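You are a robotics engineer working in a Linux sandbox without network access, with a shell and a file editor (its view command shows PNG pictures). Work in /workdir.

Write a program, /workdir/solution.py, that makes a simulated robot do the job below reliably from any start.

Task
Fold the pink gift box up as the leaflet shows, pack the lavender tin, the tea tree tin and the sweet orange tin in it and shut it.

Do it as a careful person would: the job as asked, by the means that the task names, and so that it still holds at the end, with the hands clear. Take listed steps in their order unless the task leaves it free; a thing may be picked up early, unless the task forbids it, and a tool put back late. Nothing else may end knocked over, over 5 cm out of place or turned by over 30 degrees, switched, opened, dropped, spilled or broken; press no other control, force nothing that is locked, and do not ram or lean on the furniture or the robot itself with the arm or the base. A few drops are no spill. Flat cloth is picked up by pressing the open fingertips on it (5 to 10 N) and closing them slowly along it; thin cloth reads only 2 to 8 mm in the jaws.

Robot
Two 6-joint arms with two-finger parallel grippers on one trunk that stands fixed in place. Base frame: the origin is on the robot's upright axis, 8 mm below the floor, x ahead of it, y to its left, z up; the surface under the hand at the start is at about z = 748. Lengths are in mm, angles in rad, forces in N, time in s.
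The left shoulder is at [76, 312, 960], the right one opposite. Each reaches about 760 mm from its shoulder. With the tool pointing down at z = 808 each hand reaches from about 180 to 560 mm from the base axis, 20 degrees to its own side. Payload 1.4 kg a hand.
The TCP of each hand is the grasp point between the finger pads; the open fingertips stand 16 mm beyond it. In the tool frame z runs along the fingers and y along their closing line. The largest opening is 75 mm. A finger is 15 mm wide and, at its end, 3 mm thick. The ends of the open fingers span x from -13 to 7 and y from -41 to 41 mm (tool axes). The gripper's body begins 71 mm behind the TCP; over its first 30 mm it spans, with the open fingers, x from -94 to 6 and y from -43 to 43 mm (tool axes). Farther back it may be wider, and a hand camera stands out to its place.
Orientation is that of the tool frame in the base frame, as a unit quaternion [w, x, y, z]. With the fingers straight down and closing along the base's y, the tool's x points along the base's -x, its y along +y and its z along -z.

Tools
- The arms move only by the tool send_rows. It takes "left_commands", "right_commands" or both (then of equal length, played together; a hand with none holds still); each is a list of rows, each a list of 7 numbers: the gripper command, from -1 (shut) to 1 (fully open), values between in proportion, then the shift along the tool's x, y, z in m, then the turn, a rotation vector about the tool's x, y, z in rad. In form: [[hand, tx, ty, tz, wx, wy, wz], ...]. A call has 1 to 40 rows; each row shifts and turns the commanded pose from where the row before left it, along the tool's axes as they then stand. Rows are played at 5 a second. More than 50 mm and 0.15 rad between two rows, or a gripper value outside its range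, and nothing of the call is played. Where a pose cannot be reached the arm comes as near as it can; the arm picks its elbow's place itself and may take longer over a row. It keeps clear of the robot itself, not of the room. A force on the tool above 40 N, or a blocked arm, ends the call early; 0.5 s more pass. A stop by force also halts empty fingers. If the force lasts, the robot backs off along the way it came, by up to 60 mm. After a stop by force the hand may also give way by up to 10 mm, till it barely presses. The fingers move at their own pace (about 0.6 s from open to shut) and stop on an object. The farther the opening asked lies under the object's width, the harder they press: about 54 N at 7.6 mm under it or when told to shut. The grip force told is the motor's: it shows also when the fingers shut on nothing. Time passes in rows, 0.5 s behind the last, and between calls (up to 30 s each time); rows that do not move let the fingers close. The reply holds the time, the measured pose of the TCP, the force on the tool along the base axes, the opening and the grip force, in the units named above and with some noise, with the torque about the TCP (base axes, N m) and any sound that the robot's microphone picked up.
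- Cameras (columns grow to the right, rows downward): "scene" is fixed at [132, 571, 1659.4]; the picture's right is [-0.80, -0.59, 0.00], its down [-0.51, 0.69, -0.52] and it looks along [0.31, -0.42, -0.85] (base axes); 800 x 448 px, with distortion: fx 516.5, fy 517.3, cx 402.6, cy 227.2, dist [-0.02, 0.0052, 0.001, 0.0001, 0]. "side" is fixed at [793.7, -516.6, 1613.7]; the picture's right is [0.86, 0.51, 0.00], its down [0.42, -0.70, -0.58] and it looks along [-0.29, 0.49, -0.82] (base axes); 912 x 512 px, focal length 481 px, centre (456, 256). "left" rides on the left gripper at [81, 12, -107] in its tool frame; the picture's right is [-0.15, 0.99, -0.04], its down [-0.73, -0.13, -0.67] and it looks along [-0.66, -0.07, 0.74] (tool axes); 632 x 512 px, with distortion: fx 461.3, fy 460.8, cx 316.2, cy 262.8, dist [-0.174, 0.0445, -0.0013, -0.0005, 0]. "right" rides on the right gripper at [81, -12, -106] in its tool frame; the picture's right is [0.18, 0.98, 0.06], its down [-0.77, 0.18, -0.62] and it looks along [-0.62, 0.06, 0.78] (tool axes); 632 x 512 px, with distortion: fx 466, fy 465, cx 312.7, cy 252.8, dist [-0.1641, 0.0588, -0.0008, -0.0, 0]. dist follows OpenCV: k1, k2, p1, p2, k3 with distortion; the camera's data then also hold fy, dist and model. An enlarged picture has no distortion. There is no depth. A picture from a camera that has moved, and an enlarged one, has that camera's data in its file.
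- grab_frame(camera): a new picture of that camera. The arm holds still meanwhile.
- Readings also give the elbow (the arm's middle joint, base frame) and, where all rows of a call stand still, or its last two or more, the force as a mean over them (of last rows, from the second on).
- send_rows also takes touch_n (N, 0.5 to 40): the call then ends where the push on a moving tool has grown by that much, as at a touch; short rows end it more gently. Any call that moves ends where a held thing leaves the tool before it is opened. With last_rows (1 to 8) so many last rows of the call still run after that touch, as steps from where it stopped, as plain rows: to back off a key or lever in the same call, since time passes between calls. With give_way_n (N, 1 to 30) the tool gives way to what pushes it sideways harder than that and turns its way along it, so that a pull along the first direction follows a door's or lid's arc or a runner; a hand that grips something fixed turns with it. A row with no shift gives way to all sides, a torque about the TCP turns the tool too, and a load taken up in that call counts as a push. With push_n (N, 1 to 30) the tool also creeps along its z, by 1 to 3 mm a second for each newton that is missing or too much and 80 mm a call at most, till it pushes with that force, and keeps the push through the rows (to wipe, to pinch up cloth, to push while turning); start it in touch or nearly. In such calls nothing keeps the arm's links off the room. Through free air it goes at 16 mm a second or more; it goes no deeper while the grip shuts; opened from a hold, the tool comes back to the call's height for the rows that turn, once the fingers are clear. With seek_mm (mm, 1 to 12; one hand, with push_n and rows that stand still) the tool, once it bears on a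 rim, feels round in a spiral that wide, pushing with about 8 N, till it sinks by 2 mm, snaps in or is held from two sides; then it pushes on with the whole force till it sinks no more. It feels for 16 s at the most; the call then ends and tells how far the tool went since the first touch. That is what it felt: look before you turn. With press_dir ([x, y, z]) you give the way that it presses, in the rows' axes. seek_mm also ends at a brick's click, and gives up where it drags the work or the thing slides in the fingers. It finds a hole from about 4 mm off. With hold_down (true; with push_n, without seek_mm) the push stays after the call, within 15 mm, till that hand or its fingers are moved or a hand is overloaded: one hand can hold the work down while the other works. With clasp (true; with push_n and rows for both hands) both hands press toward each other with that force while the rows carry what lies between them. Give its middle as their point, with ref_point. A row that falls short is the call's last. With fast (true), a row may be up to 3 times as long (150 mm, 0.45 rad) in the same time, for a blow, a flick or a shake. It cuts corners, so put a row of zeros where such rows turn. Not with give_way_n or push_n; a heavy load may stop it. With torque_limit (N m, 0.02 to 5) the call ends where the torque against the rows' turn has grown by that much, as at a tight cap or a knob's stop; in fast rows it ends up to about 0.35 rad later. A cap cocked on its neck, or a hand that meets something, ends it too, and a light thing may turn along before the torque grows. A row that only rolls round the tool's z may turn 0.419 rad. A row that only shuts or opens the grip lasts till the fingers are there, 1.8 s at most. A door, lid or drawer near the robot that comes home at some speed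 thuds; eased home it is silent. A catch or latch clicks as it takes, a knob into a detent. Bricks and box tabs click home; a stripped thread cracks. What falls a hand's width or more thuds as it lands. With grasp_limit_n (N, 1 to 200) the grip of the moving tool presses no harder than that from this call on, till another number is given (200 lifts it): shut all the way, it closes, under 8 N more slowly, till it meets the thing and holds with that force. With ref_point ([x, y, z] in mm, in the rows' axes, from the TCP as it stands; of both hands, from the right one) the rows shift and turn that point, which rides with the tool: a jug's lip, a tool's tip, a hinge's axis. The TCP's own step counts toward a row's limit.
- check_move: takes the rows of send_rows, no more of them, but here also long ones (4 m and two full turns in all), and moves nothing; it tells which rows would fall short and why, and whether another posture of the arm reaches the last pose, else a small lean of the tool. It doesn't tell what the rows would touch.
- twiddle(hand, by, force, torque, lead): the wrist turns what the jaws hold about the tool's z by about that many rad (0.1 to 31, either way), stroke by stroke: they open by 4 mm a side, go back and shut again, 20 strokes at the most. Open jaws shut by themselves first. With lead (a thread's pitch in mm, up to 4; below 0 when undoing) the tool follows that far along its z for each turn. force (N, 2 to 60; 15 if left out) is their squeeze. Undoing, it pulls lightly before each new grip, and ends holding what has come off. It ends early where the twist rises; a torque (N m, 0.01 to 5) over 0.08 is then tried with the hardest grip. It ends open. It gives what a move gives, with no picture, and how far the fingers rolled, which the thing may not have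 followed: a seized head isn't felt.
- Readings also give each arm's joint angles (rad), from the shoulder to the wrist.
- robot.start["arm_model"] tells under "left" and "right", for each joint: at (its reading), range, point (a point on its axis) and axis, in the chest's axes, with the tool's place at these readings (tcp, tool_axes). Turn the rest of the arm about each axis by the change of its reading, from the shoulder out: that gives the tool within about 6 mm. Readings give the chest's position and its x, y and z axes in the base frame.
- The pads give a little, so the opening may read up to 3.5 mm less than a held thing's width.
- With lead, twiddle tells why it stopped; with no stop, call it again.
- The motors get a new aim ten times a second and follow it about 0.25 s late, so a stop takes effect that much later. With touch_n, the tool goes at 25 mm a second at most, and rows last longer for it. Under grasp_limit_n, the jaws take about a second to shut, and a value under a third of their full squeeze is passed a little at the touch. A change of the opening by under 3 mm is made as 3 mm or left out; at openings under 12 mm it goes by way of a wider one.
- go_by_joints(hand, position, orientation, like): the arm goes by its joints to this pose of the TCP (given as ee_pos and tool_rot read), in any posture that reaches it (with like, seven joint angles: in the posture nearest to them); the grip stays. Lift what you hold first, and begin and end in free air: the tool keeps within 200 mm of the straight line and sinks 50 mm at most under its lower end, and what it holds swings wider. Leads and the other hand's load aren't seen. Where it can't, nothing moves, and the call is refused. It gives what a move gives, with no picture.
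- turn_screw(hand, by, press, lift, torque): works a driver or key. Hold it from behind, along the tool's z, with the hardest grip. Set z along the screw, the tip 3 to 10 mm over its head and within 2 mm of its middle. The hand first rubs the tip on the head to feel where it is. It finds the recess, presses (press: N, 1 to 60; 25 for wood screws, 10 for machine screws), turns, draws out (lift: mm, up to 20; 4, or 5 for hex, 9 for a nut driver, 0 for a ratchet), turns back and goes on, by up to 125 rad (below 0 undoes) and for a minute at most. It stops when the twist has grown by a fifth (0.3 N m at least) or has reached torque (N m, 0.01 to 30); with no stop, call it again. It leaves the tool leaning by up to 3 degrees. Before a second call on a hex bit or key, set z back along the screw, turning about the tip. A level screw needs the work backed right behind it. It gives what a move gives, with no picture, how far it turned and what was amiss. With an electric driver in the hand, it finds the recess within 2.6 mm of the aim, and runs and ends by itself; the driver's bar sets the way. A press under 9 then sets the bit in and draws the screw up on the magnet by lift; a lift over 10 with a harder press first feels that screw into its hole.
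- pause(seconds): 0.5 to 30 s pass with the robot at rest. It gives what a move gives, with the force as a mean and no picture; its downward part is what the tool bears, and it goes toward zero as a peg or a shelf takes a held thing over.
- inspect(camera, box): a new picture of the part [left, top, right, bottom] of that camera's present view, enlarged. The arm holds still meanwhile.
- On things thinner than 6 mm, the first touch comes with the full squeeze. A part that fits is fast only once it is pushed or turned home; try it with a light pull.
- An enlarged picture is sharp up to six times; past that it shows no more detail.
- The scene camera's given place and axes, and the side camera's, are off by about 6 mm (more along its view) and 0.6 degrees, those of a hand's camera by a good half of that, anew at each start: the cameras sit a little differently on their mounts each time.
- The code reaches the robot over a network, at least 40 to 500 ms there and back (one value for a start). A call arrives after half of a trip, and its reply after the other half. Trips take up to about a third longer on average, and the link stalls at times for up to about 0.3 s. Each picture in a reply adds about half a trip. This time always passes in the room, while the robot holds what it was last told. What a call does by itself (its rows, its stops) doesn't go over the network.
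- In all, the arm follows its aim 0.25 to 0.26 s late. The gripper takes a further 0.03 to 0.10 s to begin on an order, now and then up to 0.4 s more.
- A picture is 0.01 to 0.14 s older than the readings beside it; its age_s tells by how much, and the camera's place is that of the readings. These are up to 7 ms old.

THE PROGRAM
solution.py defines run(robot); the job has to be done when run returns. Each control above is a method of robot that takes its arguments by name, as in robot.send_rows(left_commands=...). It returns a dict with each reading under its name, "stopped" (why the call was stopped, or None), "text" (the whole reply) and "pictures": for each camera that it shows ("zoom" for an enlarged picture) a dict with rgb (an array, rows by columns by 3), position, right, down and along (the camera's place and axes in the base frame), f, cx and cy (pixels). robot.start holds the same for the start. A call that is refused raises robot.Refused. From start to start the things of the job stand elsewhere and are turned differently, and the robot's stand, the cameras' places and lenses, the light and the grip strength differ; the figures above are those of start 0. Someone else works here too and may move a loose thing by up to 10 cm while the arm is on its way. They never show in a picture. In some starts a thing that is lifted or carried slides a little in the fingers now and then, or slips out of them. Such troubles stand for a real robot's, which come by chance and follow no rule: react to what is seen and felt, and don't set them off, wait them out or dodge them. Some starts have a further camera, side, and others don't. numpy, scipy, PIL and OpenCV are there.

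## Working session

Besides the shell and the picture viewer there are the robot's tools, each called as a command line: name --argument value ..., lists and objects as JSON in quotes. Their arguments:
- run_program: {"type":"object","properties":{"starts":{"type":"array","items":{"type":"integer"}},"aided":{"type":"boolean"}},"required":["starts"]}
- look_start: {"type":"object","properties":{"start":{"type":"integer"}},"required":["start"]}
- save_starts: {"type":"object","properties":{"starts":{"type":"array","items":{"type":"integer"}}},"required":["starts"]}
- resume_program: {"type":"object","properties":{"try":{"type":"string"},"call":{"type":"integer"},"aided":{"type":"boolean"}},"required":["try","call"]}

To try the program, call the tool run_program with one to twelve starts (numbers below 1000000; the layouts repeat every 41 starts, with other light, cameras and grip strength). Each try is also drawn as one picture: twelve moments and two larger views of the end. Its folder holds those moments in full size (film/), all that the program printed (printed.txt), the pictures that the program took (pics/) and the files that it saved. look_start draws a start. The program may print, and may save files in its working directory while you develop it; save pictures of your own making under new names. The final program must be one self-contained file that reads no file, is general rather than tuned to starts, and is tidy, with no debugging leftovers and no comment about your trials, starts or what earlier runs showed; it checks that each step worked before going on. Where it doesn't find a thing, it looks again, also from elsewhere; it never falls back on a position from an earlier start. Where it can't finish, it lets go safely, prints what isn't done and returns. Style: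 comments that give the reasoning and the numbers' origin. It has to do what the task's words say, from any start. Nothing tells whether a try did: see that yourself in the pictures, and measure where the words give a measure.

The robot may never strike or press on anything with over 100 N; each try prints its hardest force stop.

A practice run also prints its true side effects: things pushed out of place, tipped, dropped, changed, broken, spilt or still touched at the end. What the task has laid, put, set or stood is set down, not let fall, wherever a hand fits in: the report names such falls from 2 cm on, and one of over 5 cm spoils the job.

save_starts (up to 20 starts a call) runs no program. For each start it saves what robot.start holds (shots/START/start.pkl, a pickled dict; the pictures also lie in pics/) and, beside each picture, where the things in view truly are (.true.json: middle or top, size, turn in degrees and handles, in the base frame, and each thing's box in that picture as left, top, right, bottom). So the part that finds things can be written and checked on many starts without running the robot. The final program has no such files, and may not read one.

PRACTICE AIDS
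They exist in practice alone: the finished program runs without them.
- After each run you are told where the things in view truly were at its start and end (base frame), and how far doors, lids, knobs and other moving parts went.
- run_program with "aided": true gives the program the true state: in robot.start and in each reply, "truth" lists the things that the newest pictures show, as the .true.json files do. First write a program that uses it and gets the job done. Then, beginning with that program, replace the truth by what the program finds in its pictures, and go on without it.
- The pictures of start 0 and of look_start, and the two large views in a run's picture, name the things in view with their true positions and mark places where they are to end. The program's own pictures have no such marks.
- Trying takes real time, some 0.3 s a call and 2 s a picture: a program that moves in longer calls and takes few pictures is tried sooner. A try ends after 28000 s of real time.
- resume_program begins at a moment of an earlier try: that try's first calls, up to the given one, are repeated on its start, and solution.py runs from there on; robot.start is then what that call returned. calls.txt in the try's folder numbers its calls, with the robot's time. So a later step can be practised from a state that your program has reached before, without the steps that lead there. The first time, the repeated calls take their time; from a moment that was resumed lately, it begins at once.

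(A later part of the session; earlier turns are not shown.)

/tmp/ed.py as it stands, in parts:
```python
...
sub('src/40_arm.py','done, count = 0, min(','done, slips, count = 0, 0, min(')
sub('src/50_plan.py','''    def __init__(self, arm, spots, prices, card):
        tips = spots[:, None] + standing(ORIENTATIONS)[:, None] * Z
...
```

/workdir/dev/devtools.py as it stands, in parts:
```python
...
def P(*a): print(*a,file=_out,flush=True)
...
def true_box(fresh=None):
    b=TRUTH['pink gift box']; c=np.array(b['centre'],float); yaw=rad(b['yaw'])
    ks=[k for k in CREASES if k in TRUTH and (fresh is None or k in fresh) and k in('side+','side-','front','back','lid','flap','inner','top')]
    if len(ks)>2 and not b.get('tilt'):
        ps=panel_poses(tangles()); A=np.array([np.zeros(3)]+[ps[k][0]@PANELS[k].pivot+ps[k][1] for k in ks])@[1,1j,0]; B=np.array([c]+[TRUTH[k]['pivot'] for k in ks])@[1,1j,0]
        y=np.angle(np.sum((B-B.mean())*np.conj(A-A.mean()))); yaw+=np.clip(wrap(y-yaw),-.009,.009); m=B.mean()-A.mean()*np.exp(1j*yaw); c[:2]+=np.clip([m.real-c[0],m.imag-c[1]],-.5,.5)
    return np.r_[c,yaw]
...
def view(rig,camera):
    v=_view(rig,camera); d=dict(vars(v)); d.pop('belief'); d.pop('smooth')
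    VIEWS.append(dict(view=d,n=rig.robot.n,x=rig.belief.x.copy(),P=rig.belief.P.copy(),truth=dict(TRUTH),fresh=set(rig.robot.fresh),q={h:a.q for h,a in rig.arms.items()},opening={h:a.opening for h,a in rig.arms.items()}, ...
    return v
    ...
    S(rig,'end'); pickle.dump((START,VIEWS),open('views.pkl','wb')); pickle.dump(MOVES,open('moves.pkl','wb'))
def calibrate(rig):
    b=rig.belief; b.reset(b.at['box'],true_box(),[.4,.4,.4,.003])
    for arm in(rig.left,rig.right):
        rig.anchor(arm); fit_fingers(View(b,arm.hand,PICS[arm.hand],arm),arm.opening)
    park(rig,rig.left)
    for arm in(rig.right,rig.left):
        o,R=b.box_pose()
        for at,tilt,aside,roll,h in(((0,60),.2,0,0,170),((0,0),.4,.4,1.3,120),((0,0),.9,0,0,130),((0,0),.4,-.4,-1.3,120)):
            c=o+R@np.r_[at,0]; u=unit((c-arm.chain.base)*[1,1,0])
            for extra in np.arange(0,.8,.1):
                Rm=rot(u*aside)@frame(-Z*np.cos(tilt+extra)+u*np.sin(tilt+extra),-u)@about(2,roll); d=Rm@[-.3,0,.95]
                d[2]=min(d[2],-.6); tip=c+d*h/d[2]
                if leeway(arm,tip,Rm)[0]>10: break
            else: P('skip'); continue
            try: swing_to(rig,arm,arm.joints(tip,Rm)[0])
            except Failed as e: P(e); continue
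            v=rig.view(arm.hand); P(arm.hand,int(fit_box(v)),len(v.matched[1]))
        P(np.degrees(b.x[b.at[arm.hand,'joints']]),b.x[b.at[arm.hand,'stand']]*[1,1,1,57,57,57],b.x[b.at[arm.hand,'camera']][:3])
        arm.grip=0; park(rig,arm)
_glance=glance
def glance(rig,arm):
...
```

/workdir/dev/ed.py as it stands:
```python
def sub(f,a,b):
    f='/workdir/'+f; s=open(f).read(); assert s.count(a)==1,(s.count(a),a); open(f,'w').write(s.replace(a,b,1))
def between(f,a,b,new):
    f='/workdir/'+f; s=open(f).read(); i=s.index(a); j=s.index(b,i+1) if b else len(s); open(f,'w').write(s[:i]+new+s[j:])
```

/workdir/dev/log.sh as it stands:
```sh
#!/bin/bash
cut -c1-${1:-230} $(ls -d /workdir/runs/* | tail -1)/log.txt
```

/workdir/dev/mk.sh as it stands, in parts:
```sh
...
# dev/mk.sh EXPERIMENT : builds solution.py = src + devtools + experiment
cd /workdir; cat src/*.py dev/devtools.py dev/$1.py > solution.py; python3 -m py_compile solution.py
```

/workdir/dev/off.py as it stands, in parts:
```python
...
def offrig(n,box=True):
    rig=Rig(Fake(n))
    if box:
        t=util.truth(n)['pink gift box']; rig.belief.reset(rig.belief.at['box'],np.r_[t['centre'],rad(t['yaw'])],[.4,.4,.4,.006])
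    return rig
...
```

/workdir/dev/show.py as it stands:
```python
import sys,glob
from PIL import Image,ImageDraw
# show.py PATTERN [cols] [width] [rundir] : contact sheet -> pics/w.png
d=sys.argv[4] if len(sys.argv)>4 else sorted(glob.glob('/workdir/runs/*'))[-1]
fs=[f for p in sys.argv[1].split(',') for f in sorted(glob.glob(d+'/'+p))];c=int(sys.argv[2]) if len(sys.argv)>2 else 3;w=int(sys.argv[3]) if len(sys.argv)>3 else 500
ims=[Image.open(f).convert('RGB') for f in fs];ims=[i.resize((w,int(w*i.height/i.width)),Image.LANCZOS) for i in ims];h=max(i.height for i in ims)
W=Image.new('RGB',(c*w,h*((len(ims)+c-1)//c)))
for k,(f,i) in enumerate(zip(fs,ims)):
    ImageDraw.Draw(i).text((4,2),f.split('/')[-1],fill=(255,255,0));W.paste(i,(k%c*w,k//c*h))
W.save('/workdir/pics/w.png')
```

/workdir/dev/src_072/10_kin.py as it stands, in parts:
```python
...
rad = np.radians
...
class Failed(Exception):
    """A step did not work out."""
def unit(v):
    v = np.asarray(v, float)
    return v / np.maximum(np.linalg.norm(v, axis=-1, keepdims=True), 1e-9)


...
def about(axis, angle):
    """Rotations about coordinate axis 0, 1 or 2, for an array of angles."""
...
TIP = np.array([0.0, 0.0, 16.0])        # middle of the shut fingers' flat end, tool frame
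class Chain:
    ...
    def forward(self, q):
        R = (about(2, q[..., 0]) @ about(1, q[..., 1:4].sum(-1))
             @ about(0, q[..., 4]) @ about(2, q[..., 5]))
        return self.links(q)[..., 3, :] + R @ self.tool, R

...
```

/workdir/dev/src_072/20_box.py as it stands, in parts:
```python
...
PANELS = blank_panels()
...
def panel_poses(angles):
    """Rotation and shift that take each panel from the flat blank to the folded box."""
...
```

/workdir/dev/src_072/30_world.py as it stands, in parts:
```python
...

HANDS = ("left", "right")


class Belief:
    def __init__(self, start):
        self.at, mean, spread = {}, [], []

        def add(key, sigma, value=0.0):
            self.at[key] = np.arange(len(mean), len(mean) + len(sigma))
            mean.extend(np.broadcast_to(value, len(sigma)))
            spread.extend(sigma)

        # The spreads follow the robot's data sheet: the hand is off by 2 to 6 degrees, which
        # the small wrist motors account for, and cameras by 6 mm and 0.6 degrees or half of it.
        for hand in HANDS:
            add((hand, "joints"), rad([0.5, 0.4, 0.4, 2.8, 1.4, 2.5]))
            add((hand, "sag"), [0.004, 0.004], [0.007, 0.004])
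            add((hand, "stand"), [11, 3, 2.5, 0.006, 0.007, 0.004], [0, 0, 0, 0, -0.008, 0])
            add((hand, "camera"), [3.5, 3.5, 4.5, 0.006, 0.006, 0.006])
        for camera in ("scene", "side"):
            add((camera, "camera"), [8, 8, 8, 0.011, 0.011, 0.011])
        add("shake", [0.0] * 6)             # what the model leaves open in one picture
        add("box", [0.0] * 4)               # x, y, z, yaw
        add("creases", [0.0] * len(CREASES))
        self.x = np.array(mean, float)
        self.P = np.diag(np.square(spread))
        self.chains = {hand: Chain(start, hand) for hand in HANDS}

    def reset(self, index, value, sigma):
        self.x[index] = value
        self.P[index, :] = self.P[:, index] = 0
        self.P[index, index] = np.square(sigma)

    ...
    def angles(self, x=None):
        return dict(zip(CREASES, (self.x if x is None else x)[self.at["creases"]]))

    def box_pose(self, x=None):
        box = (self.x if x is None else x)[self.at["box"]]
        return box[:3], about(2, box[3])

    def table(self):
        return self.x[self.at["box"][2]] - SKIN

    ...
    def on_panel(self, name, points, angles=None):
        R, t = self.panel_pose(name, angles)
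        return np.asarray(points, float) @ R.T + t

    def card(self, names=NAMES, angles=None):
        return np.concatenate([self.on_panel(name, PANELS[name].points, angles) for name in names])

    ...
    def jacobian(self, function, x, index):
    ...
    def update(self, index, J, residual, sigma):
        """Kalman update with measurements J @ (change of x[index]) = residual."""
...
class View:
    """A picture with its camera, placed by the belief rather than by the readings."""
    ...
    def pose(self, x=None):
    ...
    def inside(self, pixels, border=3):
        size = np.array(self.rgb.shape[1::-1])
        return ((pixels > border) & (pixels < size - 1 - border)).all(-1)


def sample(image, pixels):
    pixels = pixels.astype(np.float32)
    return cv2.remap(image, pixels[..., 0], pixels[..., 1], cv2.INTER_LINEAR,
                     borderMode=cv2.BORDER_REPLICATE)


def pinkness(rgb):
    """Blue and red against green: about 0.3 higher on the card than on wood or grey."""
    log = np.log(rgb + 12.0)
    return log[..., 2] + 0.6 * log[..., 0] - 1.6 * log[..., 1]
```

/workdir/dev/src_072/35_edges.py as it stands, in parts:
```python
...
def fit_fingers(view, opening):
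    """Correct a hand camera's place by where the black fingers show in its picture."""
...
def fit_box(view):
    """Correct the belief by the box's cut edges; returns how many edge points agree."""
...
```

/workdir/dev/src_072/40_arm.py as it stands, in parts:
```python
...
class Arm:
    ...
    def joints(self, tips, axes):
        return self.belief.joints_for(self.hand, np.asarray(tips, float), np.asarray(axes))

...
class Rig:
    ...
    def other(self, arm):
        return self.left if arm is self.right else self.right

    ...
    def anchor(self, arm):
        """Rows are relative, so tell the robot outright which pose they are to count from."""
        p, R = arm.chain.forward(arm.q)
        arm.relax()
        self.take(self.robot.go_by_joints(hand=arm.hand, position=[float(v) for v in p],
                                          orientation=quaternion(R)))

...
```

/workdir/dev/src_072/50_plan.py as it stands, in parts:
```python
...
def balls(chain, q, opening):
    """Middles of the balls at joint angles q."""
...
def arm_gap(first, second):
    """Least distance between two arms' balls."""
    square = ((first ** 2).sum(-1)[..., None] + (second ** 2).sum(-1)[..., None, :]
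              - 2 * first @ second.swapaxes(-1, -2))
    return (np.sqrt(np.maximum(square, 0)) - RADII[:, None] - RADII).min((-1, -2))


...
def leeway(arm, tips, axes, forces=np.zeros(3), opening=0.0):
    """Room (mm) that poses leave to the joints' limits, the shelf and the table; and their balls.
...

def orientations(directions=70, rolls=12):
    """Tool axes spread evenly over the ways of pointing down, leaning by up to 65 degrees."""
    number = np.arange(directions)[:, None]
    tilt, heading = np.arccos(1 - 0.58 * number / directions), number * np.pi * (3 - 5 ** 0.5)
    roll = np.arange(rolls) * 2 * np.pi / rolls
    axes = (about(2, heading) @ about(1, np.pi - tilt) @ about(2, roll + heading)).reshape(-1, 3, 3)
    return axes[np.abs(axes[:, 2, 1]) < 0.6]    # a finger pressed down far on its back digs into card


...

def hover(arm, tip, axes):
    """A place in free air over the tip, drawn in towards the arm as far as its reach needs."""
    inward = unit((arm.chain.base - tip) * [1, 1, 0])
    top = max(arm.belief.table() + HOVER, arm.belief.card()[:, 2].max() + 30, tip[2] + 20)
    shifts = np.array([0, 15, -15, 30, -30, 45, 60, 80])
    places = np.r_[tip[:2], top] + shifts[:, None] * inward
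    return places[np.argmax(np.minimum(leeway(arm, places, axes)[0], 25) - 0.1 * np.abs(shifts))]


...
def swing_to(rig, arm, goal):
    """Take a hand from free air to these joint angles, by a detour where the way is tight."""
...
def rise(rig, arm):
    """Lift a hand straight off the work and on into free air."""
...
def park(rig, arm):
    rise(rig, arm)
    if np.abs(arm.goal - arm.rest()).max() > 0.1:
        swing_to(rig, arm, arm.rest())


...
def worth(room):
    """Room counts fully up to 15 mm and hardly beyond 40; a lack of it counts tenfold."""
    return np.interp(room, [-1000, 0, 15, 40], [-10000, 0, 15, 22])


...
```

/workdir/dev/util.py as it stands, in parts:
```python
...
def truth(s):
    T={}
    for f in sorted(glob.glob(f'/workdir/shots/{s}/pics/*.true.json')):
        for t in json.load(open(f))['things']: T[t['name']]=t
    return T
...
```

```bash
cd /workdir
python3 - <<'E'
import sys; sys.path.insert(0,'/workdir/dev')
from off import *
np.set_printoptions(precision=0,suppress=True,linewidth=200)
for n in range(20):
    rig=offrig(n); T=util.truth(n); s=rig.robot.start
    print(n,*[f"{a.chain.forward(a.q)[0]} {np.degrees(a.q[[0,4,5]])}" for a in rig.arms.values()],int(arm_gap(balls(rig.left.chain,rig.left.q,75),balls(rig.right.chain,rig.right.q,75))),np.array(s['pictures']['scene']['position']),[np.array(T[k]['centre'][:2]).astype(int).tolist() for k in T if k.endswith('tin')])
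print(set(k for n in range(20) for k in util.truth(n) if 'gift' not in k))
E
```

```text
0 [ 253.  479. 1012.] [37. -1. 36.] [ 316. -115.  961.] [32.  1. 32.] 390 [ 132.  571. 1659.] [[503, 106], [528, 195], [489, 283]]
1 [356. 225. 975.] [-12.   0. -12.] [323. -82. 946.] [35. -1. 35.] 163 [  -6.  710. 1457.] [[360, 245], [504, 167], [426, 185]]
2 [274. 447. 956.] [29. -1. 29.] [ 296. -152. 1024.] [28. -1. 27.] 407 [ 219. -744. 1472.] [[386, 86], [460, 128], [509, 187]]
3 [325. 226. 962.] [-14.  -0. -14.] [ 312. -116.  962.] [32. -0. 31.] 194 [-515. -874. 2127.] [[368, 188], [371, 263], [359, 119]]
4 [310. 381. 958.] [15. -1. 16.] [271.  27. 958.] [52. -0. 52.] 206 [  53. -674. 2278.] [[506, 437], [351, 356], [410, 424]]
5 [256. 469. 996.] [35. -1. 35.] [ 354. -173.  956.] [20. -0. 20.] 457 [ 437.  557. 1702.] [[526, 176], [585, 154], [663, 108]]
6 [330. 217. 956.] [-15.  -0. -15.] [269. -47. 956.] [45.  0. 45.] 116 [ 298. -758. 1420.] [[520, 312], [375, 191], [433, 260]]
7 [312. 113. 951.] [-32.   1. -32.] [ 298. -149. 1015.] [28. -0. 28.] 109 [ 197. -875. 1383.] [[417, 137], [481, 30], [365, 187]]
8 [266. 290. 954.] [-3. -1. -3.] [270.  25. 956.] [52. -1. 52.] 111 [ 722. -927. 1672.] [[367, 343], [438, 311], [294, 413]]
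9 [312. 120. 980.] [-31.  -1. -31.] [ 356. -171.  948.] [21.  0. 21.] 140 [ 785.  530. 1429.] [[477, 78], [333, 97], [414, 80]]
10 [ 265.  460. 1011.] [32. -1. 32.] [ 296. -151. 1021.] [28. -1. 27.] 409 [  78.  454. 1675.] [[528, 209], [413, 94], [462, 143]]
11 [ 203.  520. 1005.] [49. -1. 49.] [273.  -7. 945.] [49.  0. 48.] 285 [ 250.  753. 1625.] [[468, 307], [520, 363], [376, 289]]
12 [279. 443. 994.] [28. -1. 28.] [ 338. -200.  962.] [17. -1. 17.] 473 [ 296.  566. 1662.] [[624, 131], [581, 211], [628, 29]]
13 [289. 271. 960.] [-6. -1. -6.] [271. -17. 961.] [48. -1. 47.] 136 [ 680. -707. 1851.] [[376, 262], [330, 328], [330, 430]]
14 [345. 190. 958.] [-18.   0. -18.] [267. -58. 989.] [44.  0. 44.] 106 [ 311. -779. 1401.] [[451, 225], [495, 178], [377, 261]]
15 [357. 483. 950.] [28. -1. 28.] [ 291. -164. 1017.] [26. -0. 26.] 420 [ 250.  590. 1624.] [[606, 89], [522, 118], [448, 97]]
16 [347. 188. 948.] [-18.   1. -18.] [ 314. -110.  947.] [32. -0. 32.] 148 [  576. -1061.  1636.] [[400, 144], [545, 233], [457, 197]]
17 [274.   3. 959.] [-49.  -0. -49.] [ 285. -331.  957.] [-7. -1. -7.] 190 [ 660.  496. 1546.] [[373, 65], [367, 0], [325, -93]]
18 [377. 262. 952.] [-6. -1. -6.] [267. -59. 952.] [44.  0. 44.] 183 [ 588.  867. 1387.] [[440, 213], [414, 400], [423, 280]]
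19 [343. 281. 980.] [-3. -0. -4.] [271. -19. 947.] [48. -0. 47.] 148 [  39. -818. 2303.] [[450, 378], [557, 224], [504, 287]]
{'lavender tin', 'tea tree tin', 'sweet orange tin', 'box leaflet', 'tin tray'}
```

```bash
cd /workdir && git mv 2>/dev/null; python3 - <<'E'
import sys; sys.path.insert(0,'dev')
from ed import *
sub('src/30_world.py','''        add("box", [0.0] * 4)               # x, y, z, yaw''','''        add("box", [0, 0, 12, 0], [400, 0, TABLE_HEIGHT, 0])    # x, y, z, yaw''')
sub('src/30_world.py','''HANDS = ("left", "right")
''','''HANDS = ("left", "right")
TABLE_HEIGHT = 745.0    # a first guess only: the robot stands up to 1 cm higher or lower
''')
sub('src/30_world.py','''

def sample(image''','''
    def unhidden(self):
        """1 where the picture shows the room, 0 on and next to the robot's own black parts."""
        dark = cv2.erode((self.smooth.max(2) < 62).astype(np.uint8), np.ones((9, 9)))
        return 1 - cv2.dilate(dark, np.ones((17, 17))).astype(np.float32)

    def from_above(self, image, cell, height=0.0):
        """An image of this view laid onto a level plane over the table, and where it is valid."""
        places = table_grid(cell, self.belief.table() + height)
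        pixels, position = self.pixels(places), self.pose()[0]
        steep = unit(position - places)[..., 2] > 0.45
        return sample(image, pixels), self.inside(pixels) & steep & (sample(self.unhidden(), pixels) > 0.5)


CORNER, EXTENT = np.array([100, -800]), np.array([800, 1450])      # the part of the room in reach


def table_grid(cell, z):
    x, y = np.meshgrid(*[np.arange(low, low + size, cell) for low, size in zip(CORNER, EXTENT)], indexing="ij")
    return np.stack([x, y, np.full(x.shape, z)], axis=-1)


def sample(image''')
E
rm src/45_look.py; cat > src/55_look.py <<'E'


# ---------------------------------------------------------------------------
# Looking
# ---------------------------------------------------------------------------

def find_box(view):
    """Search a whole picture for the box, folded as it is believed to be, and note its place."""
    belief, cell, half = view.belief, 7, 46
    pink, valid = view.from_above(pinkness(view.smooth), cell)
    if valid.sum() < 500:
        return False
    valid = valid.astype(np.float32)
    pink = np.clip(pink, *np.percentile(pink[valid > 0], [20, 97])).astype(np.float32) * valid
    ray, poses, best = belief.box_pose()[0] - view.pose()[0], panel_poses(belief.angles()), (0, None)
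    for yaw in rad(np.arange(0, 360, 4)):
        shape = np.zeros((2 * half + 1,) * 2, np.float32)
        for name, (R, t) in poses.items():
            corners = (PANELS[name].outline @ R[:, :2].T + t) @ about(2, yaw).T
            corners = (corners - np.outer(corners[:, 2], ray / ray[2]))[:, 1::-1] / cell + half
            cv2.fillPoly(shape, [np.round(corners).astype(np.int32)], 1)
        # The correlation of the box's outline with pinkness, over the cells in view around it.
        around = cv2.dilate(shape, np.ones((9, 9)))
        inner, whole, inner_sum, whole_sum, squares = (
            cv2.filter2D(image, -1, kernel, borderType=cv2.BORDER_CONSTANT) for image, kernel in
            ((valid, shape), (valid + 1e-4, around), (pink, shape), (pink, around), (pink ** 2, around)))
        spread = (inner - inner ** 2 / whole + 30) * (squares - whole_sum ** 2 / whole + 3)
        score = (inner_sum - inner * whole_sum / whole) / np.sqrt(np.maximum(spread, 1))
        if score.max() > best[0]:
            best = score.max(), np.r_[CORNER + cell * np.array(np.unravel_index(score.argmax(), score.shape)), yaw]
    P('find', view.camera, best)  # DEV
    if best[0] < 0.6:
        return False
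    before, index = (belief.x.copy(), belief.P.copy()), np.r_[view.index, belief.at["box"]]
    belief.reset(belief.at["box"][[0, 1, 3]], best[1], [200, 200, 1])

    def in_camera(x):
        """The search gives the place only relative to this camera, whose own is uncertain."""
        (position, axes), (origin, turn) = view.pose(x), belief.box_pose(x)
        ray = axes @ aim
        miss = origin - position - ray * (origin - position)[2] / ray[2]
        return np.r_[miss[:2], axes @ heading @ turn[:, 1]]

    position, axes = view.pose()
    aim, heading = (belief.box_pose()[0] - position) @ axes, belief.box_pose()[1][:, 0] @ axes
    belief.update(index, belief.jacobian(in_camera, belief.x, index), np.zeros(3), [5, 5, 0.04])
    if fit_box(view) < 40:
        belief.x, belief.P = before
        return False
    return True


def glance(rig, arm):
    """Look at the box from where the hand is; returns how many edge points agree."""
    return fit_box(rig.view(arm.hand))


def look_at(rig, arm, target, distance, direction=-Z, shun=()):
    """Take a picture of the target from about that direction, in a posture unlike the shunned ones."""
    position, lens = arm.mount
    axes = orientations(110, 16, 0.75)
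    rays = axes @ lens @ unit([0, -0.18, 1])        # the fingers hide the picture's lower half
    tips = target - distance * rays + axes @ (TIP - position)
    (q, _), (room, centres), other = arm.joints(tips, axes), leeway(arm, tips, axes), rig.other(arm)
    room = np.min([room, arm_gap(centres, balls(other.chain, other.goal, other.grip)) - 20,
                   tips[:, 2] - free_height(rig.belief)], axis=0)
    price = np.arccos(np.clip(rays @ unit(direction), -1, 1)) + 0.1 * np.linalg.norm(q - arm.goal, axis=1)
    if len(shun):
        price = 5 * np.maximum(price, 0.9) - np.linalg.norm((q[:, None] - shun) * [1, 1, 1, 1, 1, 0.5], axis=2).min(1)
    rise(rig, arm)
    swing_to(rig, arm, q[np.argmax(worth(room) - 25 * price)])
    return rig.view(arm.hand)


def search_box(rig):
    """Find the box with the fixed camera, or else by looking over the table with the hands."""
    for arm in rig.arms.values():
        park(rig, arm)
    if find_box(rig.view("scene")):
        return
    for arm, spot in SWEEP:
        arm = rig.arms[arm]
        park(rig, rig.other(arm))
        if find_box(look_at(rig, arm, np.r_[spot, rig.belief.table()], 430)):
            return
    raise Failed("the box is nowhere to be seen")


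# Places to look at that together cover the table within reach.
SWEEP = [("right", (420, -200)), ("right", (420, -420)), ("left", (440, 60)), ("left", (440, 300))]


def calibrate(rig):
    """Learn both arms' errors from pictures of the flat blank, whose shape is known."""
    views = []
    for arm in (rig.right, rig.left):
        park(rig, rig.other(arm))
        postures = []
        for distance in (400, 330, 300, 280, 280):
            views.append(look_at(rig, arm, rig.belief.on_panel("floor", 30 * Y), distance, shun=postures))
            postures.append(arm.goal)
            n = fit_box(views[-1])
            P(arm.hand, int(n), len(views[-1].matched[1]), np.degrees(arm.goal))  # DEV
        views += [look_at(rig, arm, np.r_[spot, rig.belief.table()], 430) for hand, spot in SWEEP if hand == arm.hand]
    return views
E
python3 - <<'E'
import sys; sys.path.insert(0,'/workdir/dev')
from ed import *
between('src/50_plan.py','def orientations','def hover','''def orientations(directions, rolls, spread):
    """Tool axes spread evenly over the ways of pointing down, to a lean whose cosine is 1 - spread."""
    number = np.arange(directions)[:, None]
    tilt, heading = np.arccos(1 - spread * number / directions), number * np.pi * (3 - 5 ** 0.5)
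    roll = np.arange(rolls) * 2 * np.pi / rolls
    return (about(2, heading) @ about(1, np.pi - tilt) @ about(2, roll + heading)).reshape(-1, 3, 3)


# A finger that is pressed down while it leans far onto its back digs into the card.
ORIENTATIONS = np.array([axes for axes in orientations(70, 12, 0.58) if abs(axes[2, 1]) < 0.6])
HOVER = 115.0           # fingertips travel this high over the table


def free_height(belief):
    return max(belief.table() + HOVER, belief.card()[:, 2].max() + 30)


''')
sub('src/50_plan.py','max(arm.belief.table() + HOVER, arm.belief.card()[:, 2].max() + 30, tip[2] + 20)','max(free_height(arm.belief), tip[2] + 20)')
between('dev/devtools.py','def calibrate(rig)','_glance=glance','')
E
cat > dev/e27.py <<'E'
def experiment(rig):
    b=rig.belief
    for arm in(rig.left,rig.right):
        rig.anchor(arm); P('fingers',fit_fingers(View(b,arm.hand,PICS[arm.hand],arm),arm.opening)); arm.grip=0
    search_box(rig); P(b.x[b.at['box']]-true_box())
    calibrate(rig); P(b.x[b.at['box']]-true_box())
E
dev/mk.sh e27
```

```text
(no output)
```

run_program --starts '[9]' --aided true

```text
start 9: the program ran to its end; ended at 8 s after 7 calls; force stops 0; side effects: none; picture: runs/073_start9/film.png
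truly, at the start (base frame, mm): pink gift box middle [321.0, -173.0, 736.0], turned 148.0 degrees; lavender tin middle [477.0, 78.0, 748.0], turned 115.0 degrees; pink gift box inside top [320.0, -175.0, 737.0], turned 148.0 degrees; tea tree tin middle [333.0, 97.0, 748.0], turned 82.0 degrees; sweet orange tin middle [414.0, 80.0, 748.0], turned 57.0 degrees; pink gift box front wall middle [366.0, -101.0, 736.0], turned to -0.0 degrees (shut 90.0, open 0.0); pink gift box left side middle [423.0, -237.0, 736.0], turned to 0.0 degrees (shut 90.0, open 0.0); pink gift box wall top middle [381.0, -77.0, 736.0], turned to -0.0 degrees (shut 90.0, open 0.0); pink gift box back wall middle [275.0, -246.0, 736.0], turned to -0.0 degrees (shut 90.0, open 0.0); pink gift box left front ear middle [469.0, -163.0, 736.0], turned to -0.0 degrees (shut 90.0, open 0.0); pink gift box inner wall middle [395.0, -55.0, 736.0], turned to -0.0 degrees (shut 90.0, open 0.0); pink gift box left back ear middle [378.0, -309.0, 736.0], turned to 0.0 degrees (shut 90.0, open 0.0); tin tray middle [401.0, 87.0, 740.0], turned -102.0 degrees; pink gift box right side middle [218.0, -110.0, 736.0], turned to 0.0 degrees (shut 90.0, open 0.0); pink gift box right front ear middle [265.0, -36.0, 736.0], turned to -0.0 degrees (shut 90.0, open 0.0); pink gift box right back ear middle [173.0, -182.0, 736.0], turned to 0.0 degrees (shut 90.0, open 0.0)
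truly, at the end (base frame, mm): pink gift box middle [321.0, -173.0, 736.0], turned 148.0 degrees; lavender tin middle [477.0, 78.0, 748.0], turned 115.0 degrees; pink gift box inside top [320.0, -175.0, 737.0], turned 148.0 degrees; tea tree tin middle [333.0, 97.0, 748.0], turned 82.0 degrees; sweet orange tin middle [414.0, 80.0, 748.0], turned 57.0 degrees; pink gift box left lid wing middle [325.0, -375.0, 736.0], turned to 0.0 degrees (shut 90.0, open 0.0); pink gift box lid middle [233.0, -315.0, 736.0], turned to -0.0 degrees (shut 90.0, open 0.0); pink gift box left back ear middle [378.0, -309.0, 736.0], turned to 0.0 degrees (shut 90.0, open 0.0); pink gift box lid flap middle [193.0, -379.0, 736.0], turned to 0.0 degrees (shut 90.0, open 0.0); pink gift box back wall middle [275.0, -246.0, 736.0], turned to -0.0 degrees (shut 90.0, open 0.0); pink gift box left side middle [423.0, -237.0, 736.0], turned to 0.0 degrees (shut 90.0, open 0.0); pink gift box right lid wing middle [138.0, -259.0, 736.0], turned to 0.0 degrees (shut 90.0, open 0.0); pink gift box right back ear middle [173.0, -182.0, 736.0], turned to 0.0 degrees (shut 90.0, open 0.0); pink gift box left front ear middle [469.0, -163.0, 736.0], turned to -0.0 degrees (shut 90.0, open 0.0); purple washcloth middle [612.0, -401.0, 762.0], its own corners [[624.0, -396.0, 745.0], [713.0, -390.0, 753.0], [723.0, -371.0, 761.0], [522.0, -315.0, 762.0]], 25% lying open; small wicker basket middle [609.0, -391.0, 769.0], turned -105.0 degrees
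truly, parts that move: pink gift box front wall turns from 90 (shut) to 0 (open) degrees: -0 at the start, -0 to -0 on the way, -0 at the end; pink gift box left side turns from 90 (shut) to 0 (open) degrees: 0 at the start, 0 to 0 on the way, 0 at the end; pink gift box wall top turns from 90 (shut) to 0 (open) degrees: -0 at the start, -0 to -0 on the way, -0 at the end; pink gift box back wall turns from 90 (shut) to 0 (open) degrees: -0 at the start, -0 to -0 on the way, -0 at the end; pink gift box left front ear turns from 90 (shut) to 0 (open) degrees: -0 at the start, -0 to -0 on the way, -0 at the end; pink gift box inner wall turns from 90 (shut) to 0 (open) degrees: -0 at the start, -0 to -0 on the way, -0 at the end; pink gift box left back ear turns from 90 (shut) to 0 (open) degrees: 0 at the start, 0 to 0 on the way, 0 at the end; pink gift box right side turns from 90 (shut) to 0 (open) degrees: 0 at the start, 0 to 0 on the way, 0 at the end
```

```bash
cd /workdir && dev/log.sh 170; python3 dev/show.py 'pics/*.png' 5 320
```

```text
fingers True
fingers True
4 swing_to l -93,390,234 err -0.1,-0.3,0.2 F 0.0,0.0,0.0 box=[321, -173, 736],148,t0
find scene (np.float32(0.89666873), array([ 324. , -163. ,    2.6]))
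[-0.9  6.1 -3.5 -0. ]
oom = np.min([room, arm_gap(centres, balls(other.chain, other.goal, other.grip)) - 20,
                   tips[:, 2] - free_height(rig.belief)], axis=0)
    return _wrapreduction(a, np.minimum, 'min', axis, None, out,
                          keepdims=keepdims, initial=initial, where=where)
    return ufunc.reduce(obj, axis, dtype, out, **passkwargs)
           ~~~~~~~~~~~~^^^^^^^^^^^^^^^^^^^^^^^^^^^^^^^^^^^^^
ValueError: setting an array element with a sequence. The requested array has an inhomogeneous shape after 2 dimensions. The detected shape was (3, 1760) + inhomogeneous 

7 8s == end box=[321, -173, 736],148,t0
```

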